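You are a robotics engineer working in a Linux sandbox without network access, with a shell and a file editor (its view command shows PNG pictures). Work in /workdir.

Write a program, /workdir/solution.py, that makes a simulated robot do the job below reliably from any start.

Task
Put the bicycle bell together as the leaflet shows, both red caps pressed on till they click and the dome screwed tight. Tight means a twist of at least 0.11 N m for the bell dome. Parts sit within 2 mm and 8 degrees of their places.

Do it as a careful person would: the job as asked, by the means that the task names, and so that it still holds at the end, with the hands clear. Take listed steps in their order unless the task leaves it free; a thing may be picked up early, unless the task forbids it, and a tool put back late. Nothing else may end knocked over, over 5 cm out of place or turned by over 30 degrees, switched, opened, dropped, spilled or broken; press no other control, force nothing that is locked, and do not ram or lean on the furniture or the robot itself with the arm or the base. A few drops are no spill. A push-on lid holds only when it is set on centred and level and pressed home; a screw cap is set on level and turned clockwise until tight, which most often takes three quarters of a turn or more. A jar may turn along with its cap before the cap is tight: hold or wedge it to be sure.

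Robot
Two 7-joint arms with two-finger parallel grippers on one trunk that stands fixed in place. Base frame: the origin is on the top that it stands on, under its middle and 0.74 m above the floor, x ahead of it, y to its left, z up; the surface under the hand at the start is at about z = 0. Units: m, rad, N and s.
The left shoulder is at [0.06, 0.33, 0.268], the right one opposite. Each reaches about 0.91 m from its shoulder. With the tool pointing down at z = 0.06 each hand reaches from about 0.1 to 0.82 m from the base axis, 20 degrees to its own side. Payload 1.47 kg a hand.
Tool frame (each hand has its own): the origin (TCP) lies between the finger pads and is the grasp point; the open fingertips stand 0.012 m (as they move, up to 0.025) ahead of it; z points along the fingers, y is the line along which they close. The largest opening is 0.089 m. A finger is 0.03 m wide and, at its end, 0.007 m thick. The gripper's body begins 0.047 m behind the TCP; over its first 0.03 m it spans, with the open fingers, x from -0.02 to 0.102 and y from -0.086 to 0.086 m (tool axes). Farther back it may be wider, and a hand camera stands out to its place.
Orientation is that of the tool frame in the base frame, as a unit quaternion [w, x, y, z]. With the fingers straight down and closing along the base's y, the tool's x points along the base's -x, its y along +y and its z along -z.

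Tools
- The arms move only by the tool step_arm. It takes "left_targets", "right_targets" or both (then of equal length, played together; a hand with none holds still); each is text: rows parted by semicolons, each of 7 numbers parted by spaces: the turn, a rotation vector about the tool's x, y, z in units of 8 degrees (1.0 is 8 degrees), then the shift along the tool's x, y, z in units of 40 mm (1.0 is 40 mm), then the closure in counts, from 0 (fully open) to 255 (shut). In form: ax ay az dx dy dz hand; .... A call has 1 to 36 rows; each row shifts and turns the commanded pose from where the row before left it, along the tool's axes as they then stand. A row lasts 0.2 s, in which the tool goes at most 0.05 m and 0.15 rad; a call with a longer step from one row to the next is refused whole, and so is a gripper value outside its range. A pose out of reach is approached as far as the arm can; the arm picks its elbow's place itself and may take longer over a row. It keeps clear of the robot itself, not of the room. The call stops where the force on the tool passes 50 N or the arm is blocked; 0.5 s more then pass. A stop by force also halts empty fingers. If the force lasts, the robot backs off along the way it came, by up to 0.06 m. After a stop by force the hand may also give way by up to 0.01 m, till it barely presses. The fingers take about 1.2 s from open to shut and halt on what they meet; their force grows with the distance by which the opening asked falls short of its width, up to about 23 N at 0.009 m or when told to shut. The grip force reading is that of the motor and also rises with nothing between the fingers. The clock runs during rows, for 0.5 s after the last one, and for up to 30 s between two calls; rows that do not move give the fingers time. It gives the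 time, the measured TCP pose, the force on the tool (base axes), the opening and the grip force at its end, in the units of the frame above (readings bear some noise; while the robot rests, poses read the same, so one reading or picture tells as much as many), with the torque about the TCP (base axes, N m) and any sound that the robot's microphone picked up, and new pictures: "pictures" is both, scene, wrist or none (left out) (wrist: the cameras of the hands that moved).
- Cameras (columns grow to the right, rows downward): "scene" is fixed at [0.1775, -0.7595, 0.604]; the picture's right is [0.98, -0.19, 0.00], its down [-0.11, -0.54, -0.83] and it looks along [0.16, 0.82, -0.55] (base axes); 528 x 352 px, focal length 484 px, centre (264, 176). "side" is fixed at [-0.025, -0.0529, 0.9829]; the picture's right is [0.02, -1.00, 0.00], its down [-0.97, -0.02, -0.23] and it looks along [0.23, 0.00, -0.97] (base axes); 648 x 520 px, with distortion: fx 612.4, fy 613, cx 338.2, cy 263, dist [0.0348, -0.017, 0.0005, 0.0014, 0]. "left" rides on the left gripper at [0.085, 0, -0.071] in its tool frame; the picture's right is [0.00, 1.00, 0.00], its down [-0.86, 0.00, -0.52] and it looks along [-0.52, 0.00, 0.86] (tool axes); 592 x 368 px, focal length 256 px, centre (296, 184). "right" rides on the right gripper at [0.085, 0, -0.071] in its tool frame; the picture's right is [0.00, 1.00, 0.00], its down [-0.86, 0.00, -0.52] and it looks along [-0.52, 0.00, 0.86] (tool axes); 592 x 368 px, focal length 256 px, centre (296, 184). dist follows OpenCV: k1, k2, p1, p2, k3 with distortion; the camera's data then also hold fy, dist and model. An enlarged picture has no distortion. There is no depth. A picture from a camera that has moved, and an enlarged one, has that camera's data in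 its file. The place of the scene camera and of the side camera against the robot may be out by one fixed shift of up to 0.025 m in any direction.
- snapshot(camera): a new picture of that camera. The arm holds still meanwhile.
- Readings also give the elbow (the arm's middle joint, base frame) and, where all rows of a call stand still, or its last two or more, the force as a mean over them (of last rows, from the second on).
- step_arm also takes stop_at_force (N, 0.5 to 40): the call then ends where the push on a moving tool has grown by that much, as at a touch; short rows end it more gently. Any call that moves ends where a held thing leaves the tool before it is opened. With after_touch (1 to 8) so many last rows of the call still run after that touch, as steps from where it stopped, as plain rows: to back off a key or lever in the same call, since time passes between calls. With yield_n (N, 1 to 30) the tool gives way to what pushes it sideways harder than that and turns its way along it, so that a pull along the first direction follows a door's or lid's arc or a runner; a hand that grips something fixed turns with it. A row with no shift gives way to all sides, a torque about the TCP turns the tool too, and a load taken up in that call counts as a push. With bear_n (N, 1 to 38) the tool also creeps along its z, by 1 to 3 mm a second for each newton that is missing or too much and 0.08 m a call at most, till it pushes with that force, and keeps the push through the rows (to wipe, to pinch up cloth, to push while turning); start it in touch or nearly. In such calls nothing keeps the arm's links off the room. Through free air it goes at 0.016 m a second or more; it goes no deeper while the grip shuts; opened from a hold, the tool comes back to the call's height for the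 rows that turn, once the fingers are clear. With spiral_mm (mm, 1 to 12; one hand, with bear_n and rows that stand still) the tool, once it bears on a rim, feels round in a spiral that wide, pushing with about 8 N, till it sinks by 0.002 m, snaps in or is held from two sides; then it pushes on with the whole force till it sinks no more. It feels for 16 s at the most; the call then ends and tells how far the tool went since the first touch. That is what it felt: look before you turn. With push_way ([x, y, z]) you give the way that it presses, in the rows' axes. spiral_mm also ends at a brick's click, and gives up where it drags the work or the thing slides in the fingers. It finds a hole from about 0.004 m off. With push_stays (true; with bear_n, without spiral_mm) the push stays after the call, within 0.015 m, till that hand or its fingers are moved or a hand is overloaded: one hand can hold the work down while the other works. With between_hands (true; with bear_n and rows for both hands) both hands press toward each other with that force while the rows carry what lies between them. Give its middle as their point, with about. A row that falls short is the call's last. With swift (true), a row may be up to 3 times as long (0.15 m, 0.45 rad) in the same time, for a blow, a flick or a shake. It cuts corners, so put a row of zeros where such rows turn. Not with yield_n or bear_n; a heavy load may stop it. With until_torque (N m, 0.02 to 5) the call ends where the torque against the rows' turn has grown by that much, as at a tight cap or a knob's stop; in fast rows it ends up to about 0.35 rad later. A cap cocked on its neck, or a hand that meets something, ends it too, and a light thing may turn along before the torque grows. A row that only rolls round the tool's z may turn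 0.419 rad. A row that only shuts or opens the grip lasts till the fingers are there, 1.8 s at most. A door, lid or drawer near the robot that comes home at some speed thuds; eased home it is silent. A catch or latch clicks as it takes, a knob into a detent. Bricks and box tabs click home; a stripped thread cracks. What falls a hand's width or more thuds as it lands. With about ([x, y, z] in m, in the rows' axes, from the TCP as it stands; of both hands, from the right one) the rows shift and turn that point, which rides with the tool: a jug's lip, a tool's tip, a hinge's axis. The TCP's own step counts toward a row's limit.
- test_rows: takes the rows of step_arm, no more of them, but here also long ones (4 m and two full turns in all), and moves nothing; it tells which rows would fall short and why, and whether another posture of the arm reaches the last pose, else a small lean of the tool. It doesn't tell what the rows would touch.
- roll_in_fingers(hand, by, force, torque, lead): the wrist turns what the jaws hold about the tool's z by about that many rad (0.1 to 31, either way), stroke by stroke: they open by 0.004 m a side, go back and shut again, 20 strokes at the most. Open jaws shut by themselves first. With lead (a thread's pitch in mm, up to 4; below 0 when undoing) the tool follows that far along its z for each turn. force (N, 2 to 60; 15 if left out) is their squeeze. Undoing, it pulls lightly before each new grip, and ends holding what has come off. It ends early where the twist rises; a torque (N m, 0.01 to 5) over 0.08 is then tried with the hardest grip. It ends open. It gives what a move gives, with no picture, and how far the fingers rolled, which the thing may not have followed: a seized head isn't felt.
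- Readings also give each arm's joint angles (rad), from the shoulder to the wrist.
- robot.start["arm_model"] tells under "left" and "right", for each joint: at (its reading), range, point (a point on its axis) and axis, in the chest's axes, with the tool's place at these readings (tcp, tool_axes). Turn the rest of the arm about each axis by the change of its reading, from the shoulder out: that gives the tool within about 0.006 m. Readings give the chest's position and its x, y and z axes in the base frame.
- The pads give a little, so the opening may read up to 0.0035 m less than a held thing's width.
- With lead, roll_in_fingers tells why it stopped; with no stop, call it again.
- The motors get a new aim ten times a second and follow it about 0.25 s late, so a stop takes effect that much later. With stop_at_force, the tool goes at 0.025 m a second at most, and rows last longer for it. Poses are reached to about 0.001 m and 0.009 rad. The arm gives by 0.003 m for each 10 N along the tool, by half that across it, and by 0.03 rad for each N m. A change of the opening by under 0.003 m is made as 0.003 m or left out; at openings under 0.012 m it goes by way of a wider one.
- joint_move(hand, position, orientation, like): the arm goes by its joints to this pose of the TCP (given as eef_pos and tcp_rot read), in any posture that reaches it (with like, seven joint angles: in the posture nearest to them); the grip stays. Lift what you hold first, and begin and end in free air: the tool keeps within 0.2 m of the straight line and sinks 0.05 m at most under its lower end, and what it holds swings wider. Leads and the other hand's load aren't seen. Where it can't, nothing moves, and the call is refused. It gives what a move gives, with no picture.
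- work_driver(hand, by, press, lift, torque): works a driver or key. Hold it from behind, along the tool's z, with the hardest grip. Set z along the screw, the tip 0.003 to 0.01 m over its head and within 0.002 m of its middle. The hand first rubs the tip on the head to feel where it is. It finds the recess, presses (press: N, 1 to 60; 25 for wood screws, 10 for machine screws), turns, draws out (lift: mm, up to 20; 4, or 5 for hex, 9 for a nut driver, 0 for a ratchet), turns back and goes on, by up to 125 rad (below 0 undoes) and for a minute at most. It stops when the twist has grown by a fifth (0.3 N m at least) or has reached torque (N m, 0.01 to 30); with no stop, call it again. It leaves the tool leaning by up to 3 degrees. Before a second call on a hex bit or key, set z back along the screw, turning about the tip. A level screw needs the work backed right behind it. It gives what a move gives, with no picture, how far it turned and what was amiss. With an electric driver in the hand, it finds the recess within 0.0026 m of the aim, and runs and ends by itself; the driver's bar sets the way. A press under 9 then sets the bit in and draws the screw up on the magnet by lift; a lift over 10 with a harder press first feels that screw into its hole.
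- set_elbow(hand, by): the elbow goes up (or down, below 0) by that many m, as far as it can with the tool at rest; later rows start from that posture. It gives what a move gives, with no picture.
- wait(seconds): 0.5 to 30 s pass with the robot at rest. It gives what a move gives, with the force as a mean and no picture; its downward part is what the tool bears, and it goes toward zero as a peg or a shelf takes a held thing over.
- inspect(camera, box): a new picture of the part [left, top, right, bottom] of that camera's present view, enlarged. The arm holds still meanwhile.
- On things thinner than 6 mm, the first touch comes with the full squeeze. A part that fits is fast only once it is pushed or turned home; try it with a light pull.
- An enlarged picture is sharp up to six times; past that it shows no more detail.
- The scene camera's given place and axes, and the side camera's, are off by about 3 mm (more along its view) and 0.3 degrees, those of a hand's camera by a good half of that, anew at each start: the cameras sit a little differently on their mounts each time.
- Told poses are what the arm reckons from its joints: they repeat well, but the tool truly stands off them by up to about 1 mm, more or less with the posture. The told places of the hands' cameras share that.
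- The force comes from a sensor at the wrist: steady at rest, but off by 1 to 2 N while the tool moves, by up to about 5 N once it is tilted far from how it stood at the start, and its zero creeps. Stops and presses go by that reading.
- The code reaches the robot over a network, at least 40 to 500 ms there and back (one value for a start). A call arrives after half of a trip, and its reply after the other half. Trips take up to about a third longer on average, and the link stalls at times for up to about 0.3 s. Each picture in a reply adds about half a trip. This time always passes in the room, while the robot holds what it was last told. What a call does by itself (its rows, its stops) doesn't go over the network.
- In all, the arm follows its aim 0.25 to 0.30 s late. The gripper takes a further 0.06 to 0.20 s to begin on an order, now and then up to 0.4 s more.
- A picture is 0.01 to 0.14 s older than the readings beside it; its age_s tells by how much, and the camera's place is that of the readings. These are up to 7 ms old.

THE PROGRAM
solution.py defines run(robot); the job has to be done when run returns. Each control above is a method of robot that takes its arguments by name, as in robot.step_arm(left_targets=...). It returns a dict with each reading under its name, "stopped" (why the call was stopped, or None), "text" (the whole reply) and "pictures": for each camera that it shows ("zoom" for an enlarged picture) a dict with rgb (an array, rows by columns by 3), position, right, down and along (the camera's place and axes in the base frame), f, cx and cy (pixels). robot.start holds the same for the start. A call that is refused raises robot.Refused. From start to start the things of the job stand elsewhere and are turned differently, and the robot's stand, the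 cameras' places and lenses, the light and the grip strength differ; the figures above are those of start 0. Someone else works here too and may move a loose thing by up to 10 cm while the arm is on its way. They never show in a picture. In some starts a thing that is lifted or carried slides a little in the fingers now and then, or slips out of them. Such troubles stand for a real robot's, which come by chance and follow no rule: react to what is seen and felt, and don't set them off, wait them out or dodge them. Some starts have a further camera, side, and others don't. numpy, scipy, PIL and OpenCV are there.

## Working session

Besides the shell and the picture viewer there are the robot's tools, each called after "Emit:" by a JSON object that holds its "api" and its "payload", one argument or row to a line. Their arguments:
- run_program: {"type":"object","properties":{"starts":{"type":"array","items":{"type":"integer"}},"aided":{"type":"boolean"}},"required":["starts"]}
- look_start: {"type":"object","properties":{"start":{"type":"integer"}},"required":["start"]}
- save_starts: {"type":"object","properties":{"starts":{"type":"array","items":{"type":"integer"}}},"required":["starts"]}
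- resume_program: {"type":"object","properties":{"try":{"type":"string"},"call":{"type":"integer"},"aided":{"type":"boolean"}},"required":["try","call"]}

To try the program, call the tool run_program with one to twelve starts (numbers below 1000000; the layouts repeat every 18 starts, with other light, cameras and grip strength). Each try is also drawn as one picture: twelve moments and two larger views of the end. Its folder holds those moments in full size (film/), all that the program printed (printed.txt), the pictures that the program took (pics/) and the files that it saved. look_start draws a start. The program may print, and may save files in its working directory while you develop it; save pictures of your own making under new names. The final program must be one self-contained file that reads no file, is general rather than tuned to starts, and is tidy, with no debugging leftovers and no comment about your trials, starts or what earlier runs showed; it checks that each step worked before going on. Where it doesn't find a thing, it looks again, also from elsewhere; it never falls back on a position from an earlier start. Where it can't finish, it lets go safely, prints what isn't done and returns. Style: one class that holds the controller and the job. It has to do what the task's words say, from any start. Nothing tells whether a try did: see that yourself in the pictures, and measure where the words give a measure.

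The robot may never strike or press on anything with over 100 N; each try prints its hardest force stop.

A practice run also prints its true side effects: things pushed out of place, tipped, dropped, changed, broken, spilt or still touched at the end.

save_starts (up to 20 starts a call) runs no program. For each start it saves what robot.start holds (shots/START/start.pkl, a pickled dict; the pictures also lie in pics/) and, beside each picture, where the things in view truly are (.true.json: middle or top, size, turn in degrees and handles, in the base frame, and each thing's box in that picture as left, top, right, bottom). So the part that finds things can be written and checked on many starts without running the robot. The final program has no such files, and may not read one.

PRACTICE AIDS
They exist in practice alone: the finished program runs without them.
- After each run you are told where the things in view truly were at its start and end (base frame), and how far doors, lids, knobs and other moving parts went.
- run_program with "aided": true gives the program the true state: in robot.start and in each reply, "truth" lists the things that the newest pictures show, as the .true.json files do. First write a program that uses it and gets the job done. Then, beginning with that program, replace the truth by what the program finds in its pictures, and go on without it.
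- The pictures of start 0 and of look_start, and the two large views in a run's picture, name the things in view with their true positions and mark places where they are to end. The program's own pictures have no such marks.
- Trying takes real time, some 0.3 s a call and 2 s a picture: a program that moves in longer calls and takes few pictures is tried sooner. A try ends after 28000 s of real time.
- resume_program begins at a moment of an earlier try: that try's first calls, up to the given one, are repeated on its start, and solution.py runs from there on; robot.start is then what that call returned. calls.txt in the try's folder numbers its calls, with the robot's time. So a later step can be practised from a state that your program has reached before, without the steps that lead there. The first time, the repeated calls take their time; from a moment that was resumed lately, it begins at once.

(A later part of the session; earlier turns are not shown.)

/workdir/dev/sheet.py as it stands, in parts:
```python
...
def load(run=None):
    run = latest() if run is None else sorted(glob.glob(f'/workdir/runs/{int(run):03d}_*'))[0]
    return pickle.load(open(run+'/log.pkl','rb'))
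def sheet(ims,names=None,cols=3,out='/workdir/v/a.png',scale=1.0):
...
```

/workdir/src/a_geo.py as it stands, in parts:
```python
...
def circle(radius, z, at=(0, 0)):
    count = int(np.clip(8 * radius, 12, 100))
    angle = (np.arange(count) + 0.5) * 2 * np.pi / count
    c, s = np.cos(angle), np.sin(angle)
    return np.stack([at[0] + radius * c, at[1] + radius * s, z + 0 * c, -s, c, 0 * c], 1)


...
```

```bash
cd /workdir; for s in 6 15 1; do echo "#### $s"; awk '/== place dome/{c=1} c' runs/018_start$s/trace.txt | cut -c1-215 | grep -v "swing" | sed 's/FAIL *//' | tail -n +5 | head -22; done
```

```text
#### 6
284 move l [234.7  40.2 154.5] 0 err [ 0.  -0.1  0.5] F [-0.3 -0.5  0.2] Tz -0.01 w 55.6  
   cross_sight stand v[97, 98] at [235.21  40.65  71.17] yaw -0.1 tilt 0.1 q 0.72 d [ 0.2   0.4   0.97 -0.03 -0.   -0.19]
   fit dome v[99] at [234.24  40.92 121.91] yaw -0.0 tilt 0.8 q 0.91 d [-0.1   0.03 -0.48  0.03 -0.61  0.  ]
285 move l [235.9  40.7 136. ] 0 err [-0.4  0.2 -0. ] F [-0.2 -0.4  0.4] Tz -0.01 w 55.6  
291 move l [235.9  40.7 108. ] 0 err [ 0.1  0.6 -4.5] F [-0.5 -0.6 -0.5] Tz 0.00 w 55.6 [ 61 -14  -2 153  -1  42  60] stopped in row 27 (left hand): the force on the tool changed by as much as was asked; the c
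   fit dome v[100] at [235.04  40.32  81.  ] yaw -0.0 tilt 1.0 q 0.81 d [-0.14  0.06  0.61  0.38  0.8  -0.  ]
323 roll l [234.3  40.1 111.9] 147 err [0. 0. 0.] F [0.6 0.3 0. ] Tz 0.00 w 69.5 [  88  -16  -29  153  -12   42 -145] fingers rolled: 10.001 strokes: 4
371 roll l [235.   39.1 135. ] -118 err [0. 0. 0.] F [-0.6  0.3  0.2] Tz 0.00 w 0.0 [ 87 -19 -29 151 -12  48 -50] fingers rolled: 7.592 strokes: 4 stopped: the grip shut on nothing
373 roll l [235.1  38.9 135.3] -118 err [0. 0. 0.] F [-0.2  0.2 -0.1] Tz -0.01 w 0.0 [ 87 -19 -29 151 -12  48 -50] fingers rolled: 0.0 strokes: 0 stopped: the jaws are shut, and hold nothing
376 roll l [235.1  38.9 135.3] -118 err [0. 0. 0.] F [-0.2  0.3 -0.2] Tz 0.00 w 0.0 [ 87 -19 -29 151 -12  48 -50] fingers rolled: 0.0 strokes: 0 stopped: the jaws are shut, and hold nothing
378 roll l [235.1  38.9 135.3] -118 err [0. 0. 0.] F [-0.4  0.2 -0.1] Tz 0.00 w 0.0 [ 87 -19 -29 151 -12  48 -50] fingers rolled: 0.0 strokes: 0 stopped: the jaws are shut, and hold nothing
378 move l [235.1  38.9 135.3] -118 err [0. 0. 0.] F [-0.2  0.2  0. ] Tz -0.01 w 0.0  
380 move l [235.1  38.9 135.3] -119 err [ 1.  -0.4 -0.1] F [-0.5  0.2 -0.1] Tz -0.01 w 0.0  
381 move l [235.1  38.9 135.3] -121 err [ 1.  -0.5 -0. ] F [-0.3  0.3  0. ] Tz 0.00 w 0.0  
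382 move l [235.1  38.9 135.3] -122 err [ 1.  -0.5 -0. ] F [-0.3  0.4 -0.1] Tz -0.01 w 0.0  
383 move l [235.1  38.9 135.3] -124 err [ 1.  -0.5 -0. ] F [-0.2  0.5 -0.2] Tz -0.01 w 0.0  
384 move l [235.1  38.9 135.3] -125 err [ 1.  -0.6  0.1] F [-0.1  0.3 -0.3] Tz 0.00 w 0.0  
385 move l [235.1  38.9 135.3] -127 err [ 0.9 -0.6  0.1] F [-0.4  0.4  0.2] Tz -0.01 w 0.0  
387 move l [235.1  38.9 135.3] -128 err [ 0.9 -0.6  0.1] F [-0.   0.3 -0.2] Tz -0.01 w 0.0  
388 move l [235.1  38.9 135.3] -130 err [ 0.8 -0.6 -0.8] F [-0.   0.4 -0.1] Tz 0.00 w 0.0  
389 move l [235.1  38.9 135.3] -131 err [ 0.7 -0.5 -0.6] F [-0.   0.4 -0.2] Tz 0.00 w 0.0  
390 move l [235.1  38.9 135.3] -133 err [ 0.7 -0.5 -0.6] F [ 0.1  0.2 -0.2] Tz 0.00 w 0.0  
#### 15
322 move l [234.1  40.6 156.3] 0 err [-0.1  0.1  0.2] F [-0.3  0.2  0.9] Tz -0.03 w 55.9  
   cross_sight stand v[100, 101] at [235.12  40.18  71.32] yaw 0.1 tilt 0.1 q 0.79 d [ 0.3  -0.14 -0.12 -0.14  0.   -0.09]
   fit dome v[102] at [234.44  40.84 123.93] yaw 0.3 tilt 0.3 q 0.70 d [-0.15  0.1  -0.21  0.26  0.13 -0.  ]
324 move l [235.4  40.1 136.4] 0 err [-0.4 -0.6  0.7] F [0.1 0.2 0.5] Tz -0.03 w 55.9  
330 move l [235.4  40.1 108.4] 0 err [ 0.  -0.3 -9.9] F [-2.2 -3.6 -9.2] Tz -0.13 w 51.7 [ 61 -15  -2 153  -1  43  59] stopped in row 23 (left hand): the force on the tool changed by as much as was asked; the 
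   fit dome v[103] at [236.19  40.14  86.35] yaw 0.1 tilt 0.6 q 0.25 d [ 0.69 -0.09  0.07 -1.02 -0.7   0.  ]
365 roll l [235.   40.6 135.3] -80 err [-0.  0.  0.] F [ 0.1 -0.1 -0.3] Tz -0.03 w 0.0 [ 79 -19 -21 151  -8  47 -15] fingers rolled: 7.679 strokes: 3 stopped: the grip shut on nothing
366 roll l [235.1  40.5 135.4] -80 err [-0.  0.  0.] F [ 0.1 -0.2  0.1] Tz -0.03 w 0.0 [ 79 -19 -21 151  -8  47 -15] fingers rolled: 0.0 strokes: 0 stopped: the grip shut on nothing
369 roll l [235.1  40.5 135.3] -80 err [-0.  0.  0.] F [ 0.2 -0.3  0.2] Tz -0.03 w 0.0 [ 79 -19 -21 151  -8  47 -15] fingers rolled: 0.0 strokes: 0 stopped: the jaws are shut, and hold nothing
371 roll l [235.1  40.5 135.3] -80 err [-0.  0.  0.] F [ 0.3 -0.2  0.1] Tz -0.03 w 0.0 [ 79 -19 -21 151  -8  47 -15] fingers rolled: 0.0 strokes: 0 stopped: the jaws are shut, and hold nothing
373 roll l [235.1  40.5 135.3] -80 err [-0.  0.  0.] F [ 0.3 -0.   0.1] Tz -0.03 w 0.0 [ 79 -19 -21 151  -8  47 -15] fingers rolled: 0.0 strokes: 0 stopped: the jaws are shut, and hold nothing
374 move l [235.1  40.5 135.3] -80 err [-0.  0.  0.] F [ 0.2 -0.2 -0. ] Tz -0.03 w 0.0  
376 move l [235.1  40.5 135.3] -81 err [-0.  0.  0.] F [-0.   0.1  0.2] Tz -0.04 w 0.0  
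377 move l [235.1  40.5 135.3] -83 err [-0.   0.1 -0.1] F [ 0.  -0.1  0.4] Tz -0.04 w 0.0  
378 move l [235.1  40.5 135.3] -84 err [-0.   0.1 -0.1] F [ 0.3 -0.1  0.3] Tz -0.04 w 0.0  
380 move l [235.1  40.5 135.3] -86 err [-0.   0.1 -0.1] F [ 0.3 -0.2  0.1] Tz -0.03 w 0.0  
381 move l [235.1  40.5 135.3] -87 err [-0.   0.1 -0.1] F [ 0.3 -0.1  0.3] Tz -0.03 w 0.0  
382 move l [235.1  40.5 135.3] -89 err [-0.   0.  -0.1] F [ 0.4 -0.1  0.3] Tz -0.03 w 0.0  
384 move l [235.1  40.5 135.3] -90 err [-0.  0.  0.] F [ 0.5 -0.   0.4] Tz -0.03 w 0.0  
385 move l [235.1  40.5 135.3] -92 err [0. 0. 0.] F [ 0.2 -0.1  0.2] Tz -0.03 w 0.0  
386 move l [235.1  40.5 135.3] -93 err [-0. -0.  0.] F [ 0.2 -0.2  0.2] Tz -0.03 w 0.0  
388 move l [235.1  40.5 135.3] -95 err [-0.  0.  0.] F [0.1 0.1 0.2] Tz -0.03 w 0.0  
#### 1
379 move r [233.1 -60.2 155.5] 0 err [-0.2 -0.7 -0. ] F [ 0.2 -0.3  0.6] Tz -0.01 w 56.1   hardest press of base, trunk or arm so far: 45 N stops so far: 6
   cross_sight stand v[99, 100] at [234.41 -60.31  71.12] yaw -0.0 tilt 0.2 q 0.77 d [-0.11 -0.84 -0.15 -0.12  0.   -0.05]
   fit dome v[101] at [233.67 -59.67 124.35] yaw 0.2 tilt 0.5 q 0.84 d [-0.11  0.03 -0.22 -0.21  0.13  0.  ]
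381 move r [233.8 -60.2 135.6] -0 err [-0.1 -0.8 -0.2] F [0.1 0.1 0.4] Tz -0.01 w 56.1   hardest press of base, trunk or arm so far: 45 N stops so far: 6
387 move r [233.8 -60.2 107.6] -0 err [-0.2 -0.2 -4.4] F [ 0.2 -0.1 -0.4] Tz -0.02 w 56.1 [ 65 -18  -8 156  -4  42  60] hardest press of base, trunk or arm so far: 45 N stops so far: 6 stopped in row 27 (right
   fit dome v[102] at [234.01 -60.3   80.52] yaw 0.2 tilt 1.6 q 0.86 d [-0.14  0.22 -0.09  0.89  0.84 -0.  ]
428 roll r [235.  -60.3 110.9] -33 err [-0. -0.  0.] F [-0.3 -0.1 -0. ] Tz -0.01 w 70.0 [ 25 -21  34 156  16  43  78] hardest press of base, trunk or arm so far: 45 N stops so far: 6 fingers rolled: 10.001 stro
474 roll r [234.6 -60.5 133.5] 36 err [-0.  0.  0.] F [ 0.5 -0.1  0.1] Tz -0.03 w 0.0 [ 36 -23  21 154  10  47  13] hardest press of base, trunk or arm so far: 45 N stops so far: 6 fingers rolled: 8.203 strokes
476 roll r [234.6 -60.5 133.5] 36 err [-0.  0.  0.] F [ 0.5 -0.2  0.1] Tz -0.02 w 0.0 [ 36 -23  21 154  10  47  13] hardest press of base, trunk or arm so far: 45 N stops so far: 6 fingers rolled: 0.0 strokes: 
479 roll r [234.6 -60.5 133.5] 36 err [-0.  0.  0.] F [ 0.4 -0.2  0.1] Tz -0.02 w 0.0 [ 36 -23  21 154  10  47  13] hardest press of base, trunk or arm so far: 45 N stops so far: 6 fingers rolled: 0.0 strokes: 
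481 roll r [234.6 -60.5 133.5] 36 err [-0.  0.  0.] F [ 0.5 -0.3  0.2] Tz -0.02 w 0.0 [ 36 -23  21 154  10  47  13] hardest press of base, trunk or arm so far: 45 N stops so far: 6 fingers rolled: 0.0 strokes: 
482 move r [234.6 -60.5 133.5] 36 err [-0.  0.  0.] F [ 0.4 -0.2  0.1] Tz -0.02 w 0.0   hardest press of base, trunk or arm so far: 45 N stops so far: 6
483 move r [234.6 -60.5 133.5] 35 err [0. 0. 0.] F [ 0.  -0.4  0.3] Tz -0.01 w 0.0   hardest press of base, trunk or arm so far: 45 N stops so far: 6
484 move r [234.6 -60.5 133.5] 34 err [ 0. -0.  0.] F [-0.  -0.1  0.1] Tz -0.02 w 0.0   hardest press of base, trunk or arm so far: 45 N stops so far: 6
486 move r [234.6 -60.5 133.5] 32 err [0. 0. 0.] F [ 0.2 -0.2 -0. ] Tz -0.01 w 0.0   hardest press of base, trunk or arm so far: 45 N stops so far: 6
487 move r [234.6 -60.5 133.5] 31 err [-0.1  0.  -0. ] F [-0.1 -0.6  0.2] Tz -0.02 w 0.0   hardest press of base, trunk or arm so far: 45 N stops so far: 6
488 move r [234.6 -60.5 133.5] 29 err [-0.1  0.  -0. ] F [-0.1 -0.6  0.1] Tz -0.02 w 0.0   hardest press of base, trunk or arm so far: 45 N stops so far: 6
490 move r [234.6 -60.5 133.5] 28 err [-0.1 -0.  -0. ] F [-0.  -0.1 -0. ] Tz -0.02 w 0.0   hardest press of base, trunk or arm so far: 45 N stops so far: 6
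491 move r [234.6 -60.5 133.5] 26 err [-0.1 -0.  -0. ] F [ 0.1 -0.5  0.1] Tz -0.02 w 0.0   hardest press of base, trunk or arm so far: 45 N stops so far: 6
492 move r [234.6 -60.5 133.5] 25 err [-0.1  0.  -0. ] F [-0.1 -0.3 -0. ] Tz -0.02 w 0.0   hardest press of base, trunk or arm so far: 45 N stops so far: 6
493 move r [234.6 -60.5 133.5] 23 err [-0.   0.1  0. ] F [ 0.1 -0.3 -0. ] Tz -0.02 w 0.0   hardest press of base, trunk or arm so far: 45 N stops so far: 6
495 move r [234.6 -60.5 133.5] 22 err [-0.   0.1  0. ] F [ 0.  -0.1  0.1] Tz -0.02 w 0.0   hardest press of base, trunk or arm so far: 45 N stops so far: 6
```

```bash
cd /workdir; awk '/== place ring/{n++} n>=2' runs/018_start5/trace.txt | awk '/== pick dome/{exit} 1' | cut -c1-165 | grep -v swing | head -75
```

```text
== place ring [   6.83    0.01   19.84 -126.95 -127.2    -0.37]
210 move r [ 229.4 -234.1  190. ] 180 err [-0.  -0.7 -1.3] F [ 0.1  0.2 -0.2] Tz 0.01 w 14.0  
213 move r [ 234.3 -152.3  203.3] 90 err [-0.1 -0.1 -0. ] F [ 0.3 -0.3 -0.2] Tz 0.00 w 14.0  
215 move r [234.2 -82.3 203.3] 90 err [0.1 0.1 0.1] F [ 0.2  0.1 -0.1] Tz 0.00 w 14.0  
216 move r [234.6 -82.3 137.3] 90 err [-0.3  0.1  0.3] F [ 0.3 -0.1 -0. ] Tz 0.01 w 14.0  
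   cross_sight stand v[60, 61] at [235.17 -59.37  72.1 ] yaw 0.1 tilt 0.1 q 0.79 d [ 0.21  0.52  0.62 -0.01  0.06  0.13]
   fit rotor v[60, 61] at [235.12 -59.08  91.5 ] yaw -1.9 tilt 0.8 q 0.87 d [-0.07  0.31 -0.1  -0.82 -0.04 -2.01]
   fit ring v[62] at [235.05 -75.68 117.13] yaw 0.1 tilt 0.3 q 0.94 d [ 0.01 -0.03 -0.03 -0.43  0.07 -0.  ]
218 move r [234.4 -81.4 118.1] 88 err [-0.4  0.  -0.1] F [ 0.1 -0.  -0.1] Tz 0.01 w 14.0  
222 move r [234.4 -81.4 109.1] 88 err [-0.1 -0.1 -0. ] F [ 0.4 -0.1 -0.2] Tz 0.01 w 14.0  
   fit ring v[63] at [234.85 -74.44  89.31] yaw -2.0 tilt 0.3 q 0.75 d [ 0.    0.06  0.09  0.09 -0.01  0.  ]
   fit ring v[64] at [234.86 -74.43  89.31] yaw -2.0 tilt 0.3 q 0.75 d [-0.    0.06  0.09  0.08 -0.04  0.  ]
224 move r [234.4 -81.4 109.1] 88 err [-0.2 -0.3  0.1] F [ 0.3 -0.2 -0.2] Tz 0.00 w 21.6  
226 move r [234.4 -81.4 138.1] 88 err [-0.6  0.4 -0.3] F [ 0.2 -0.  -0. ] Tz 0.00 w 21.6  
   sight ring v[65] at [234.73 -74.57  88.12] yaw -1.9 tilt 0.1 q 0.98 d [ 0.12  0.06 -1.08  0.78  0.04  0.  ]
SEATED ring [ 0.12  0.06 -1.08] [0.8 0.  0. ] 0.98
== pick cap
228 move r [234.4 -81.4 190. ] 88 err [-0.5  0.  -0.5] F [ 0.3 -0.  -0.2] Tz 0.00 w 21.6  
230 move r [234.4 -81.4 270. ] 88 err [ 0.4 -0.1 -0.7] F [ 0.3 -0.1 -0. ] Tz 0.01 w 21.6  
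235 move r [ 253.1 -232.4  190. ] 180 err [-0.2  0.1  0.7] F [-0.   0.2 -0.2] Tz 0.01 w 21.6  
237 move r [ 253.1 -232.4  145. ] 180 err [ 0.  -0.3 -0.1] F [-0.2  0.2 -0.3] Tz 0.01 w 17.7  
239 move r [ 183.1 -232.4  145. ] 180 err [-9.8 -0.2  0.4] F [0.4 0.2 0.1] Tz 0.01 w 17.7  right hand out of reach, approached as far as the arm can: row 3 (row 3: t
240 move r [ 183.1 -232.3   80.4] 180 err [-10.1   0.1   0.4] F [ 0.5  0.  -0. ] Tz 0.01 w 17.7  
   cross_sight cap v[66, 67] at [ 176.16 -232.45   26.78] yaw 0.0 tilt 0.1 q 0.95 d [-0.01 -0.18  2.23 -0.07  0.14 -0.  ]
242 move r [ 183.2 -232.4   66.6] -180 err [-10.   -0.2   0.3] F [ 0.5  0.  -0.2] Tz 0.01 w 17.7  
244 move r [ 183.2 -232.4   46.6] -180 err [-9.9  0.4  0.4] F [ 0.1  0.2 -0.2] Tz 0.01 w 17.7  
246 move r [ 183.2 -232.4   46.6] -180 err [-9.8  0.4  0.3] F [-0.   0.2 -0.2] Tz 0.01 w 9.2  
   fit cap v[68] at [ 176.37 -231.96   26.32] yaw -90.0 tilt 0.8 q 0.90 d [-0.41  0.06 -0.27 -0.43  0.6  -0.  ]
248 move r [ 183.2 -232.4   66.6] -180 err [-10.3  -0.1  -0.2] F [0.1 0.3 0.1] Tz -0.01 w 9.2  
   fit cap v[69] at [ 176.71 -232.23   46.74] yaw -90.0 tilt 0.6 q 0.95 d [-0.41  0.06 -0.28 -0.53  0.27  0.  ]
== place cap [  16.74   -0.     19.84  127.06 -126.81   -0.16]
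250 move r [ 183.2 -232.4  190. ] -180 err [-10.1   0.3  44.4] F [-0.1  0.4  0.1] Tz 0.00 w 9.2 [  11  -25   18  155 -170  -50   21] FAIL right hand out of reach, ap
254 move r [234.4  41.9 211.7] -90 err [0.2 0.  0.3] F [-0.4 -0.1  0.2] Tz 0.01 w 9.2  
255 move r [234.7 -28.1 211.1] -90 err [-0.3  0.2  0.3] F [-0.4  0.1  0.1] Tz 0.00 w 9.2  
257 move r [234.9 -27.5 142.1] -90 err [ 0.3 -0.1 -0. ] F [-0.1 -0.1  0. ] Tz 0.00 w 9.2  
   cross_sight stand v[70, 71] at [234.91 -59.91  71.77] yaw -0.0 tilt 0.0 q 0.81 d [-0.26 -0.54 -0.33 -0.03 -0.06 -0.13]
   fit rotor v[70, 71] at [234.88 -60.13  91.26] yaw -1.7 tilt 0.3 q 0.43 d [-0.03 -0.22 -0.01 -0.33 -0.01 -1.71]
   fit cap v[72] at [234.82 -44.04 122.54] yaw 0.0 tilt 0.1 q 0.90 d [-0.   -0.11  0.1  -0.16  0.15 -0.  ]
259 move r [235.8 -27.8 121.4] -92 err [ 0.3 -0.1 -0.4] F [-0.3  0.2 -0.1] Tz -0.01 w 9.2  
262 move r [235.8 -27.8 115.4] -92 err [-0.2  0.2 -0.4] F [-0.9  0.1 -1.8] Tz 0.01 w 9.2  
   fit cap v[73] at [234.89 -44.48  96.24] yaw -1.7 tilt 0.4 q 0.96 d [-0.01 -0.17  0.22  0.03 -0.2  -0.  ]
264 move r [235.8 -27.6 113.9] -92 err [-0.1  0.1 -1.7] F [-0.9  0.  -2.5] Tz 0.00 w 9.2  
265 move r [235.8 -27.5 112.4] -92 err [-1.7  0.3 -1.7] F [-1.6  0.4 -0.4] Tz 0.00 w 0.0 [ -67  -28  112  121 -147  -52  -62] FAIL  stopped in row 2 (right hand): th
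267 move r [235.6 -25.6 112.6] -92 err [ 0.4  0.  -0.5] F [-0.7  0.1 -0.3] Tz 0.00 w 0.0  
269 move r [235.7 -25.5 111.1] -92 err [-0.3  0.1 -0.9] F [-1.9  0.3 -2.1] Tz 0.00 w 0.0  
270 move r [235.7 -25.2 109.6] -92 err [-0.3 -0.1 -1.6] F [-2.   0.3 -4. ] Tz 0.00 w 0.0  
272 move r [235.6 -24.9 108.1] -92 err [-0.8 -0.2 -2.4] F [-1.7  0.5 -6.3] Tz 0.00 w 0.0  
274 move r [235.5 -24.6 106.6] -92 err [-0.6 -0.5 -3.5] F [-2.5  0.7 -9.6] Tz -0.01 w 0.0  
276 move r [235.3 -24.2 105.1] -92 err [ 0.8 -0.2  0.3] F [-1.   0.1  0.1] Tz 0.00 w 0.0  
278 move r [235.5 -24.1 103.6] -92 err [ 0.5  0.  -0.3] F [-0.4 -0.1 -0.3] Tz 0.00 w 0.0  
279 move r [235.7 -24.  102.1] -92 err [0.5 0.1 0.5] F [-0.5  0.2 -0.1] Tz 0.00 w 0.0  
281 move r [235.7 -23.9 100.6] -92 err [ 0.6  0.2 -0.1] F [-0.4  0.2  0. ] Tz 0.01 w 0.0  
283 move r [235.9 -23.9  99.1] -92 err [ 0.3  0.3 -1.4] F [-0.3  0.7 -3.1] Tz 0.02 w 0.0  
284 move r [236.  -23.8  97.6] -92 err [ 0.4  0.4 -2.9] F [ 0.7  1.6 -8.4] Tz 0.01 w 0.0  
286 move r [236.1 -23.9  96.1] -92 err [ 0.3  0.4 -4.4] F [  1.2   2.2 -11. ] Tz 0.01 w 0.0  
288 move r [236.1 -24.1  94.6] -92 err [-0.   0.4 -5.8] F [  2.1   2.9 -16.2] Tz 0.00 w 0.0  
290 move r [236.1 -24.4  93.1] -92 err [-0.2  0.5 -7.3] F [  0.5   3.  -18.3] Tz -0.01 w 0.0  
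294 move r [235.4 -27.6 115.5] -92 err [-1.7  1.2  4. ] F [-7.4  0.5  9.5] Tz 0.00 w 0.0  
   fit cap v[74] at [233.96 -42.53  91.59] yaw -1.5 tilt 1.8 q 0.18 d [ 0.1  -0.15 -0.07  1.53  0.69  0.01]
297 move r [235.4 -27.6 115.5] -92 err [-2.   1.4  4. ] F [-0.4  0.2  0.2] Tz 0.01 w 17.9  
298 move r [235.8 -27.8 141.4] -92 err [ 0.8  0.1 -0.2] F [-0.2  0.   0.1] Tz 0.01 w 17.9  
   sight cap v[75] at [236.26 -47.33  93.97] yaw -0.0 tilt 0.8 q 0.26 d [ 1.34 -2.91 -1.81 -0.21 -0.74 -0.  ]
SEATED cap [ 1.34 -2.91 -1.81] [-0.2 -0.7 -0. ] 0.26
== pick cap
301 move r [235.8 -27.8 190. ] -92 err [ 0.3  0.2 -0.1] F [-0.3  0.4  0.1] Tz 0.00 w 17.9  
304 move r [ 241.  -180.5  145. ] 180 err [ 0.1 -0.1  0. ] F [ 0.3  0.4 -0.4] Tz 0.01 w 17.9  
306 move r [ 171.  -180.5  145. ] 180 err [ 0.1  0.1 -0.3] F [ 0.4  0.4 -0.2] Tz 0.01 w 17.9  
307 move r [ 171.  -180.4   80.5] 180 err [-0.3 -0.   0.2] F [ 0.3  0.5 -0.2] Tz 0.01 w 17.9  
   cross_sight cap v[76, 77] at [ 178.25 -180.6    26.36] yaw 0.0 tilt 0.2 q 0.89 d [ 0.21 -0.33  1.75 -0.09  0.18 -0.  ]
309 move r [ 171.3 -180.6   66.2] -180 err [-0.   0.6  0.1] F [ 0.3  0.3 -0.2] Tz 0.01 w 17.9  
311 move r [ 171.3 -180.6   46.2] -180 err [-0.2  0.1  0.4] F [ 0.1  0.4 -0.3] Tz 0.00 w 17.9  
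313 move r [ 171.3 -180.6   46.2] -180 err [-0.2  0.1  0.4] F [ 0.1  0.4 -0.3] Tz 0.01 w 9.9  
   fit cap v[78] at [ 178.48 -179.88   26.4 ] yaw -90.0 tilt 0.5 q 0.85 d [-0.15 -0.07 -0.17 -0.43 -0.13 -0.  ]
315 move r [ 171.3 -180.6   66.2] -180 err [-0.3  0.4 -0.1] F [0.3 0.4 0. ] Tz 0.00 w 9.9  
   fit cap v[79] at [ 178.31 -179.73   46.51] yaw -90.0 tilt 0.5 q 0.86 d [-0.14  0.04 -0.28 -0.35 -0.24  0.  ]
```

```bash
cd /workdir; grep -c "hardest press" runs/018_start*/trace.txt | tr '\n' ' '; echo; grep -n -m1 -B8 -A25 "hardest press" runs/018_start1/trace.txt | cut -c1-330 | sed 's/hardest press of base, trunk or arm so far/HP/'; echo; awk '/== pick dome/{c=1} /== place dome/{c=0} c' runs/018_start5/trace.txt | cut -c1-170 | head -24
```

```text
runs/018_start0/trace.txt:0 runs/018_start1/trace.txt:212 runs/018_start10/trace.txt:0 runs/018_start13/trace.txt:0 runs/018_start15/trace.txt:0 runs/018_start4/trace.txt:0 runs/018_start5/trace.txt:0 runs/018_start6/trace.txt:0 runs/018_start7/trace.txt:0 runs/018_start9/trace.txt:0 
22-   sight ring v[12] at [ 218.38 -181.43   24.17] yaw -0.0 tilt 0.1 q 0.99 d [ 1.38  2.25 -0.83 -0.03  0.05 -0.  ]
23-   sight ring v[13] at [ 210.45 -232.3    24.68] yaw -0.0 tilt 0.2 q 0.94 d [ 0.95  3.88 -0.32 -0.16  0.04  0.  ]
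24-23 move l [340. 200. 320.] 0 err [-0.1 -0.3  0.1] F [-0.  -0.1 -0.3] Tz 0.00 w 0.0  
25-25 swing l [ 340.  -179.6  320. ] 0 err [-0.3  0.7 -0.4] F [ 0.1  0.  -0.3] Tz 0.00 w 0.0 [ 91  19 -32  83  -1  75  62]  
26-   sight lever v[15] at [-18.43  55.9   26.46] yaw -121.6 tilt 0.0 q 0.32 d [   1.57   -6.53   -0.54   -0.02   -0.03 -121.64]
27-   sight lever v[16] at [ 207.99 -353.02   34.76] yaw 170.5 tilt 0.1 q 0.26 d [-24.01 -20.95   7.76  -0.12   0.09 170.53]
28-   sight lever v[17] at [272.84 143.2   24.71] yaw 7.5 tilt 0.2 q 0.82 d [ 4.84  2.77 -2.29 -0.07 -0.14  7.48]
29-== pick lever
30:32 move l [273.9 155.4 270. ] -69 err [-0.2  0.2 -0.1] F [-0.1 -0.1 -0.2] Tz -0.01 w 0.0   HP: 36 N stops so far: 1
31-37 move l [245.3 210.3 190. ] -83 err [-0.5  0.4  0.6] F [ 0.1 -0.1 -0.2] Tz -0.01 w 0.0   HP: 45 N stops so far: 2
32-37 swing l [245.3 210.3 190. ] -83 err [-0.5  0.4  0.6] F [ 0.1 -0.1 -0.2] Tz -0.01 w 0.0 [ 30 -54   3 164   3  69 -52]   HP: 45 N stops so far: 2
33-38 move l [245.3 210.3 144.9] -83 err [-0.2  0.9  0.3] F [-0.   0.2  0.3] Tz -0.02 w 16.0   HP: 45 N stops so far: 2
34-40 move l [254.4 140.9 145. ] -83 err [-1.   0.3 -0.5] F [ 0.  -0.1  0.2] Tz -0.01 w 16.0   HP: 45 N stops so far: 2
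35-41 move l [254.5 140.9  86. ] -83 err [-0.8  0.1 -0.4] F [ 0.2 -0.1  0.2] Tz 0.00 w 16.0   HP: 45 N stops so far: 2
36-   cross_sight lever v[18, 19] at [273.27 142.86  25.9 ] yaw 7.6 tilt 0.2 q 0.82 d [ 0.39 -0.39  1.2  -0.05 -0.01  0.08]
37-44 move l [255.1 140.5  71.3] -82 err [0.  0.3 0.1] F [-0.1 -0.1 -0.1] Tz 0.00 w 16.0   HP: 45 N stops so far: 2
38-46 move l [255.1 140.5  51.3] -82 err [ 0.   0.1 -0.6] F [ 0.1  0.1 -2.2] Tz 0.01 w 16.0   HP: 45 N stops so far: 2
39-47 move l [255.1 140.5  51.3] -82 err [-0.2  0.1  0.4] F [-0.1 -0.1  0.2] Tz 0.00 w 4.4   HP: 45 N stops so far: 2
40-   fit lever v[20] at [273.26 142.14  25.92] yaw 7.4 tilt 0.3 q 0.85 d [ 0.   -0.64  0.21  0.21 -0.25 -0.18]
41-50 move l [255.1 140.5  71.3] -82 err [ 0.   0.1 -0. ] F [-0.1  0.1  0.2] Tz -0.01 w 4.4   HP: 45 N stops so far: 2
42-   fit lever v[21] at [273.16 141.95  46.47] yaw 7.3 tilt 0.4 q 0.87 d [ 0.   -0.66  0.22 -0.29 -0.19 -0.25]
43-== place lever [   0.72  -18.38   24.8   127.3  -127.16   -0.35]
44-51 move l [255.1 140.5 190. ] -82 err [-0.7  0.2  0.3] F [-0.1 -0.2  0.1] Tz 0.00 w 4.4   HP: 45 N stops so far: 2
45-53 swing l [209.5  10.8 199.1] -100 err [ 0.2  0.7 -0.3] F [-0.1 -0.1  0.2] Tz 0.00 w 4.4 [ 63 -21   1 142   1  59 -36]  HP: 45 N stops so far: 2
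46-54 move l [209.5  10.8 199.1] -100 err [ 0.3 -0.2 -0.4] F [ 0.  -0.   0.1] Tz 0.00 w 4.4   HP: 45 N stops so far: 2
47-55 move l [197.3 -58.1 198.8] -100 err [0.8 0.6 0.4] F [ 0.3 -0.2 -0.2] Tz 0.00 w 4.4   HP: 45 N stops so far: 2
48-57 move l [197.1 -57.9 134.8] -100 err [-0.4  0.1  0.2] F [-0.  -0.1  0.1] Tz 0.00 w 4.4   HP: 45 N stops so far: 2
49-   cross_sight stand v[22, 23] at [235.04 -59.88  71.18] yaw 0.0 tilt 0.1 q 0.81 d [ 0.15 -0.25 -0.74 -0.01 -0.03  0.13]
50-   fit lever v[24] at [214.65 -61.28 109.64] yaw -10.2 tilt 0.5 q 0.86 d [-0.04 -0.12  0.16 -0.43  0.15 -0.02]
51-58 move l [197.1 -57.9 113.9] -100 err [-0.7  0.  -0.3] F [ 0.2 -0.5  0.1] Tz 0.01 w 4.4   HP: 45 N stops so far: 2
52-60 move l [197.1 -57.9 102.9] -100 err [-0.1  0.1 -7.1] F [0.  0.1 0.2] Tz 0.00 w 4.4 [ 64  -1   7 139   0  41 -29] FAIL  HP: 45 N stops so far: 2 stopped in row 7 (left hand): the force on the tool changed by as much as was asked; the commanded pose now lies on the row's line, as far a
53-   fit lever v[25] at [214.93 -61.75  85.56] yaw -9.8 tilt 0.7 q 0.87 d [ 0.03  0.01  0.27  0.21 -0.37  0.35]
54-   fit lever v[26] at [214.94 -61.89  85.68] yaw -9.9 tilt 0.7 q 0.87 d [ 0.02 -0.02  0.3   0.18 -0.35  0.3 ]
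55-62 move l [197.  -57.8 110. ] -100 err [ 0.1 -0.1 -0.1] F [-0.   0.   0.2] Tz 0.00 w 16.0   HP: 45 N stops so far: 2

== pick dome
358 move r [235.2 -82.  190. ] -88 err [ 1.6  1.8 11.1] F [-0.3  0.3  0.3] Tz 0.01 w 17.9  
360 move r [235.2 -82.  270. ] -88 err [ 0.6  1.2 10.7] F [-0.6 -0.   0.4] Tz 0.01 w 17.9  
366 move r [315.7 -45.1 190. ] 60 err [ 0.2  0.2 -0.3] F [ 0.3 -0.5 -0. ] Tz 0.01 w 17.9  
366 swing r [315.7 -45.1 190. ] 60 err [ 0.2  0.2 -0.3] F [ 0.3 -0.5 -0. ] Tz 0.01 w 17.9 [ 45 -14   3 138   0  57 -12]  
367 move r [315.7 -45.1 145.6] 60 err [-0.1  0.4  0.2] F [ 0.3 -0.4  0.4] Tz 0.01 w 63.9  
369 move r [350.7  15.5 145. ] 60 err [ 0.2 -0.7  1.2] F [ 0.1 -0.1  0.2] Tz 0.01 w 73.6  
370 move r [350.6  14.8  66.9] 60 err [ 0.1 -0.1  0.2] F [ 0.1 -0.3  0.2] Tz 0.01 w 73.6  
   cross_sight dome v[86, 87] at [357.03   9.38   0.01] yaw -0.0 tilt 1.0 q 0.04 d [ 6.52 -4.75  0.47 -0.35  0.43  0.  ]
372 move r [350.6  14.8 190. ] 60 err [-0.6 -0.1 -0.2] F [ 0.3 -0.3  0.3] Tz 0.00 w 73.6  
375 swing r [ 300. -370.  520.] 0 err [-0.3  0.2 -0.1] F [ 0.  -0.4  0.3] Tz 0.00 w 73.6 [ -9 -31   0  95   0 116  -9]  
376 move l [300. 370. 520.] 0 err [-0.1  0.4  0.2] F [0.2 0.1 0.2] Tz -0.01 w 0.0  
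379 swing l [ 340. -180.  320.] 0 err [-0.3  0.2 -0.2] F [ 0.5 -0.4 -0.5] Tz 0.00 w 0.0 [ 91  19 -31  83  -1  75  62]  
   sight dome v[89] at [371.68 -39.69  -0.67] yaw 0.0 tilt 1.7 q 0.70 d [ 0.18  1.95 -0.67  1.67  0.45  0.  ]
384 swing l [337.8  16.7 190. ] -60 err [-0.5 -0.4  0.3] F [-0.  -0.1 -0.2] Tz -0.01 w 0.0 [ 41  -6   7 130   0  58 -12]  
385 move l [337.8  16.7 147. ] -60 err [-0.1 -0.1  0.4] F [-0.3 -0.8  0.3] Tz 0.00 w 48.8  
386 move l [372.8 -43.9 144.9] -60 err [-0.1  0.5 -0.2] F [ 0.3 -0.3 -0. ] Tz -0.01 w 74.1  
388 move l [372.2 -41.7  66.7] -60 err [ 0.   0.2 -0.2] F [ 0.1 -0.3 -0.2] Tz -0.01 w 74.1  
   cross_sight dome v[90, 91] at [371.84 -40.45  -0.4 ] yaw 0.0 tilt 3.1 q 0.65 d [ 0.16 -0.75  0.3   1.37  0.19  0.  ]
390 move l [371.8 -40.5  51. ] -60 err [-0.  -0.4 -0.4] F [ 0.  -0.4  0.1] Tz -0.01 w 74.1  
392 move l [371.8 -40.5  31. ] -60 err [-0.2  0.   0.4] F [-0.3 -0.3  0.1] Tz -0.01 w 74.1  
394 move l [371.8 -40.5  31. ] -60 err [-0.2  0.1  0.3] F [-0.2 -0.5 -0.2] Tz -0.01 w 56.4  
   fit dome v[92] at [372.02 -40.41  -0.53] yaw -60.0 tilt 0.5 q 0.75 d [ 0.19 -0.17 -0.28 -0.36  0.44  0.  ]
396 move l [371.8 -40.5  51. ] -60 err [-0.4  0.4  0.3] F [-0.1 -0.5  0.3] Tz -0.01 w 56.4  
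```

```bash
cd /workdir; awk '/== pick cap/{n++} n>=2' runs/018_start4/trace.txt | cut -c1-300 | grep -v "^[0-9]* move.* 270\. " | head -24; echo; tail -22 runs/018_start10/trace.txt | head -9| cut -c1-300; for s in 7 13; do awk '/== pick gear/{c=1} c' runs/018_start$s/trace.txt | grep "gear\|w 1[0-9]" | cut -c1-150; done; grep "lever" runs/018_start13/trace.txt | cut -c1-150
```

```text
== pick cap
259 move r [234.7 -37.9 190. ] -90 err [-0.  -0.2 -0.6] F [ 0.2 -0.2  0.1] Tz 0.00 w 17.6  
264 swing r [ 118.  -217.4  190. ] 60 err [  50.1   86.8 -109.8] F [ 0.1  0.4 -0.1] Tz 0.02 w 18.0 [ -49  -50   40  134 -150  -89   99] FAIL 
268 move r [ 164.4 -183.   190. ] 150 err [ 0.4 -0.4  0.3] F [-0.1 -0.  -0.5] Tz 0.02 w 18.0  
268 swing r [ 164.4 -183.   190. ] 150 err [ 0.4 -0.4  0.3] F [-0.1 -0.  -0.5] Tz 0.02 w 18.0 [  -9  -39   40  150 -153  -65   42]  
270 move r [ 164.4 -183.   145. ] 150 err [-0.2 -0.2  0.2] F [-0.3  0.1 -0.3] Tz 0.02 w 18.0  
272 move r [ 108.5 -220.   145. ] 150 err [-5.   9.6  0.8] F [-0.7  0.3 -0.1] Tz 0.01 w 18.0  right hand out of reach, approached as far as the arm can: row 3 (row 3: the arm would meet the robot's body; short by 0.011 m and 0.0 rad) 
273 move r [ 108.4 -220.    81.5] 150 err [-5.  10.1  1.3] F [-0.4  0.1 -0.2] Tz 0.02 w 18.0  
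   cross_sight cap v[77, 78] at [ 115.39 -219.77   26.83] yaw 0.0 tilt 0.0 q 0.88 d [ 0.89  3.7   1.23 -0.02  0.01 -0.  ]
274 move r [ 109.3 -216.3   66.7] 150 err [-4.8  9.5  0.4] F [-0.3 -0.3 -0.5] Tz 0.02 w 18.0  
276 move r [ 109.3 -216.3   46.7] 150 err [-4.9 10.3 -5.4] F [-0.5  0.1 -1.4] Tz 0.03 w 17.6 [  37  -15   21  166 -169  -29   77] FAIL  stopped in row 7 (right hand): the force on the tool changed by as much as was asked; the commanded pose now lies on the row's line, as far along as the tool got
277 move r [ 118.6 -209.8   92.1] 150 err [-0.3 -0.4 -0.3] F [-0.3  0.1  0.1] Tz 0.01 w 18.0  
279 move r [ 118.6 -209.8  190. ] 150 err [ 0.1 -0.7 -0.2] F [-0.3  0.1  0.1] Tz 0.01 w 17.6  
287 move r [ 300. -370.  520.] 0 err [-0.1 -0.3  0.6] F [0.2 0.1 0. ] Tz 0.01 w 18.0  
287 swing r [ 300. -370.  520.] 0 err [-0.1 -0.3  0.6] F [0.2 0.1 0. ] Tz 0.01 w 18.0 [ -9 -31   0  95   0 116  -9]  
288 move l [300. 370. 520.] 0 err [ 0.  -0.1  0.4] F [ 0.2 -0.   0.2] Tz 0.00 w 0.0  
291 swing l [ 340.  -180.2  320. ] 0 err [-0.2  0.3  0.1] F [ 0.7 -0.2  0.2] Tz -0.01 w 0.0 [ 90  19 -30  83  -1  75  62]  
   sight cap v[80] at [ 306.99 -463.7    25.3 ] yaw 0.0 tilt 0.0 q 0.33 d [ 7.49 11.2  -1.7  -0.   -0.02  0.  ]
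   sight cap v[81] at [ 298.04 -454.3    27.83] yaw -0.0 tilt 0.0 q 0.28 d [ -1.46 -12.4    0.83  -0.01  -0.    -0.  ]
   sight cap v[82] at [ 277.95 -453.24   27.23] yaw -0.0 tilt 0.1 q 0.33 d [ 0.95 14.17  0.23 -0.    0.06 -0.  ]
293 move l [ 340.  -180.2  320. ] 0 err [-0.   0.1  0.1] F [ 0.4 -0.1  0.3] Tz -0.01 w 0.0  
295 swing l [340.   59.8 320. ] 0 err [-0.1 -0.5  0.4] F [0.3 0.3 0.5] Tz 0.01 w 0.0 [ 25 -26  19 128   1  68  43]  
   sight cap v[84] at [ 115.73 -221.93   25.73] yaw 0.0 tilt 0.0 q 0.96 d [ 0.73  1.78 -1.27 -0.02 -0.04 -0.  ]
298 swing l [300. 370. 520.] 0 err [-0.1 -0.1 -0.2] F [ 0.4 -0.   0.5] Tz 0.02 w 0.0 [ -9 -31   0  95   0 116  -9]  

   fit lever v[21] at [251.88 613.8   25.78] yaw 1.0 tilt 0.9 q 0.78 d [ 0.57  0.71 -0.06 -0.19 -1.01 -0.82]
53 move l [233.6 612.2  71.1] -88 err [0.3 0.3 0.1] F [-0.2 -0.   0.3] Tz 0.00 w 4.3  
   fit lever v[22] at [251.6  613.51  47.01] yaw 1.9 tilt 0.4 q 0.83 d [ 0.45  0.35  0.4  -0.47  0.12  0.1 ]
== place lever [  -0.77  -18.22   24.08  126.8  -127.17    0.15]
55 move l [233.6 612.2 190. ] -88 err [-0.3 -0.   0.3] F [-0.1  0.1  0. ] Tz 0.00 w 4.3  
57 move l [233.6 612.2 270. ] -88 err [-0.4 -0.2 -0.7] F [ 0.1 -0.2 -0.1] Tz 0.00 w 4.3  
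57 swing l [209.1 507.7 198.6] -100 err [-107.8   -6.3  -71.8] F [ 0.1 -0.2 -0.1] Tz 0.00 w 4.3 [ -59  -29    1  137    0   72 -147] FAIL 
Traceback (most recent call last):
  File "solution.py", line 959, in run
== pick gear
52 move l [197.1 -58.9 190. ] -100 err [-0.5  0.7 -0.2] F [-0.3  0.2  0.2] Tz 0.01 w 16.1  
55 swing l [179.5  89.9 190. ] 21 err [-0.2 -0.3 -0.4] F [ 0.1  0.3 -0.2] Tz 0.01 w 16.1 [ 63 -40   1 157   0  63  84]  
   cross_sight gear v[23, 24] at [233.98 111.36  28.84] yaw 2.6 tilt 0.1 q 0.80 d [-1.68  0.34 -2.11  0.   -0.14 -0.12]
64 move l [242.9 114.7  49.8] 21 err [ 0.3 -0.3  0.5] F [ 0.4 -0.   0.1] Tz 0.01 w 18.3  
   fit gear v[25] at [234.84 111.56  29.13] yaw 110.6 tilt 0.1 q 0.75 d [ 0.32 -0.2   0.49  0.19  0.01 -0.  ]
66 move l [242.9 114.7  69.8] 21 err [ 0.2 -0.   0.2] F [ 0.3 -0.1  0.7] Tz 0.01 w 18.3  
   fit gear v[26] at [235.05 111.51  49.73] yaw 110.6 tilt 0.1 q 0.75 d [ 0.32 -0.19  0.48  0.22  0.01  0.01]
== place gear [  -9.49   -0.02   20.02  127.51 -126.99    0.05]
68 move l [242.9 114.7 190. ] 21 err [ 0.1 -0.5  0.2] F [0.1 0.  0.3] Tz 0.00 w 18.3  
71 swing l [234.6 -14.  196.6] -90 err [0.1 0.4 0.3] F [-0.5 -0.1  0. ] Tz 0.01 w 18.3 [ 62 -14   1 137   0  57 -27]  
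72 move l [234.6 -14.  196.6] -90 err [-0.3  0.3  0.3] F [-0.6 -0.2  0.1] Tz 0.01 w 18.3  
74 move l [235.  -84.  196.6] -90 err [0.4 0.2 0.6] F [-0.4 -0.4  0.2] Tz 0.01 w 18.3  
75 move l [235.1 -84.  133.2] -90 err [-0.5 -0.1  0. ] F [-0.1 -0.4  0.2] Tz 0.01 w 18.3  
   fit gear v[29] at [234.88 -74.8  113.14] yaw 2.2 tilt 1.6 q 0.33 d [-0.03 -0.04 -0.08  0.73  1.69  1.84]
RuntimeError: lost gear 0.3287671232876712 18.3
== pick gear
67 move l [196.7 491.1 190. ] 80 err [-0.  -0.8 -0.4] F [ 0.2  0.1 -0.4] Tz 0.00 w 16.1  
69 swing l [311.9 612.4 190. ] 163 err [-0.7  0.8  0.3] F [-0.1  0.3 -0.2] Tz 0.00 w 16.1 [-50 -15   2 139   0  56 114]  
   cross_sight gear v[29, 30] at [233.02 639.11  28.19] yaw 0.8 tilt 0.2 q 0.77 d [-2.76  2.54 -2.42 -0.12 -0.    0.06]
79 move l [242.1 636.3  49.2] 163 err [ 0.1 -0.1 -0.1] F [-0.4 -0.1 -0.3] Tz 0.00 w 18.5  
   fit gear v[31] at [232.72 639.18  28.71] yaw 72.8 tilt 0.2 q 0.60 d [-0.1   0.16  0.64 -0.03 -0.21  0.07]
82 move l [242.1 636.3  69.2] 163 err [-0.2 -0.2  0.2] F [ 0.1  0.2 -0.3] Tz -0.01 w 18.5  
   fit gear v[32] at [232.93 639.3   48.76] yaw 72.7 tilt 0.0 q 0.67 d [-0.08  0.14  0.61  0.07 -0.06 -0.03]
== place gear [  9.49   0.01  20.54 127.17 127.24   0.21]
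84 move l [242.1 636.3 190. ] 163 err [-0.2 -0.2 -0.6] F [-0.1  0.  -0.3] Tz 0.01 w 18.5  
86 swing l [234.7 396.5 196.5] 90 err [-0.7  0.3  0.2] F [ 0.1  0.1 -0.3] Tz 0.00 w 17.7 [-21 -64   1 167   1  77  69]  
87 move l [234.7 396.5 196.5] 90 err [-0.4  0.5 -0.1] F [ 0.4  0.4 -0.4] Tz 0.00 w 17.7  
89 move l [234.9 466.5 196.7] 90 err [ 0.  -0.2 -0.1] F [ 0.1  0.3 -0.5] Tz -0.01 w 17.7  
90 move l [234.9 466.6 133.3] 90 err [ 0.2  0.  -0.1] F [-0.1 -0.  -0.5] Tz 0.01 w 17.7  
   fit gear v[35] at [235.02 476.17 112.7 ] yaw 1.7 tilt 0.9 q 0.28 d [-0.   -0.03 -0.38  0.91 -0.36  1.88]
RuntimeError: lost gear 0.28368794326241137 17.7
   sight lever v[6] at [ 160.7  -181.16   27.05] yaw 150.1 tilt 0.0 q 0.38 d [  0.7   -5.72   0.05   0.05   0.01 150.07]
   sight lever v[7] at [ 192.18 -105.33   35.05] yaw -89.1 tilt 0.0 q 0.34 d [-23.32 -16.88   8.05   0.05   0.   -89.08]
   sight lever v[8] at [ 240.   -139.74   31.73] yaw 70.4 tilt 0.1 q 0.39 d [-14.5   23.71   4.73  -0.02   0.07  70.44]
   sight lever v[16] at [ -21.4  -106.74   27.7 ] yaw 138.9 tilt 0.1 q 0.32 d [ -2.9  -24.99   0.7   -0.09   0.1  138.86]
   sight lever v[17] at [206.48 232.15  34.5 ] yaw 44.4 tilt 0.1 q 0.31 d [-22.52   7.9    7.5    0.06  -0.01  44.39]
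   sight lever v[18] at [294.97 659.79  25.9 ] yaw 8.5 tilt 0.1 q 0.80 d [-1.53  5.04 -1.1  -0.09 -0.09  8.51]
== pick lever
   cross_sight lever v[19, 20] at [294.06 659.72  25.89] yaw 9.1 tilt 0.2 q 0.85 d [-0.91  0.07 -0.   -0.06  0.01  0.63]
   fit lever v[21] at [294.5  659.93  26.8 ] yaw 9.2 tilt 0.7 q 0.80 d [ 0.17 -0.14  0.8  -0.32 -0.63  0.13]
   fit lever v[22] at [294.64 660.22  46.4 ] yaw 9.2 tilt 0.6 q 0.77 d [ 0.2  -0.16  0.7  -0.48 -0.43  0.18]
== place lever [  0.45  18.37  24.58 127.34 126.64   0.21]
   fit lever v[25] at [216.52 486.57 110.89] yaw -10.0 tilt 0.3 q 0.82 d [ 0.01  0.11  0.11  0.01  0.4  -0.06]
   fit lever v[26] at [214.99 488.29  85.65] yaw -10.2 tilt 0.4 q 0.81 d [-0.01 -0.    0.16 -0.01 -0.27 -0.21]
   fit lever v[27] at [215.11 488.39  85.73] yaw -10.2 tilt 0.4 q 0.84 d [-0.01 -0.01  0.14  0.   -0.19 -0.2 ]
   sight lever v[28] at [214.62 488.42  78.85] yaw -8.8 tilt 0.9 q 0.40 d [-0.26  0.07  0.18  0.47 -0.87  1.43]
SEATED lever [-0.26  0.07  0.18] [ 0.5 -0.9  1.4] 0.4
```

```bash
cd /workdir/dev; cat > show2.py <<'E'
import sys,pickle,glob,cv2,numpy as np
from sheet import sheet
# show2.py run cols scale start:i,j,k start:... [raw]
a=sys.argv;O=[];N=[];raw='raw' in a
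for spec in a[4:]:
    if spec=='raw': continue
    st,ids=spec.split(':')
    L=pickle.load(open(sorted(glob.glob(f'/workdir/runs/{int(a[1]):03d}_start{st}/log.pkl'))[0],'rb'))
    for i in map(int,ids.split(',')):
        d=L[i];im=d['rgb'].copy();last={}
        for f in d['fits']: last[f[0]]=f
        if not raw:
          for f,col in zip(last.values(),((0,255,0),(255,0,255),(0,255,255),(255,0,0))):
            for u in f[3]: cv2.circle(im,tuple(int(round((c-.5)*16)) for c in u),13,col,-1,cv2.LINE_AA,4)
        O.append(im);N.append(f"{st}:{i} {d['name']} "+' '.join(f'{k} {f[2]:.2f}' for k,f in last.items()))
sheet(O,N,int(a[2]),scale=float(a[3]))
E
python3 show2.py 18 3 0.8 7:26,27,29 13:32,33,35 15:102,103 13:28
```

```text
(no output)
```

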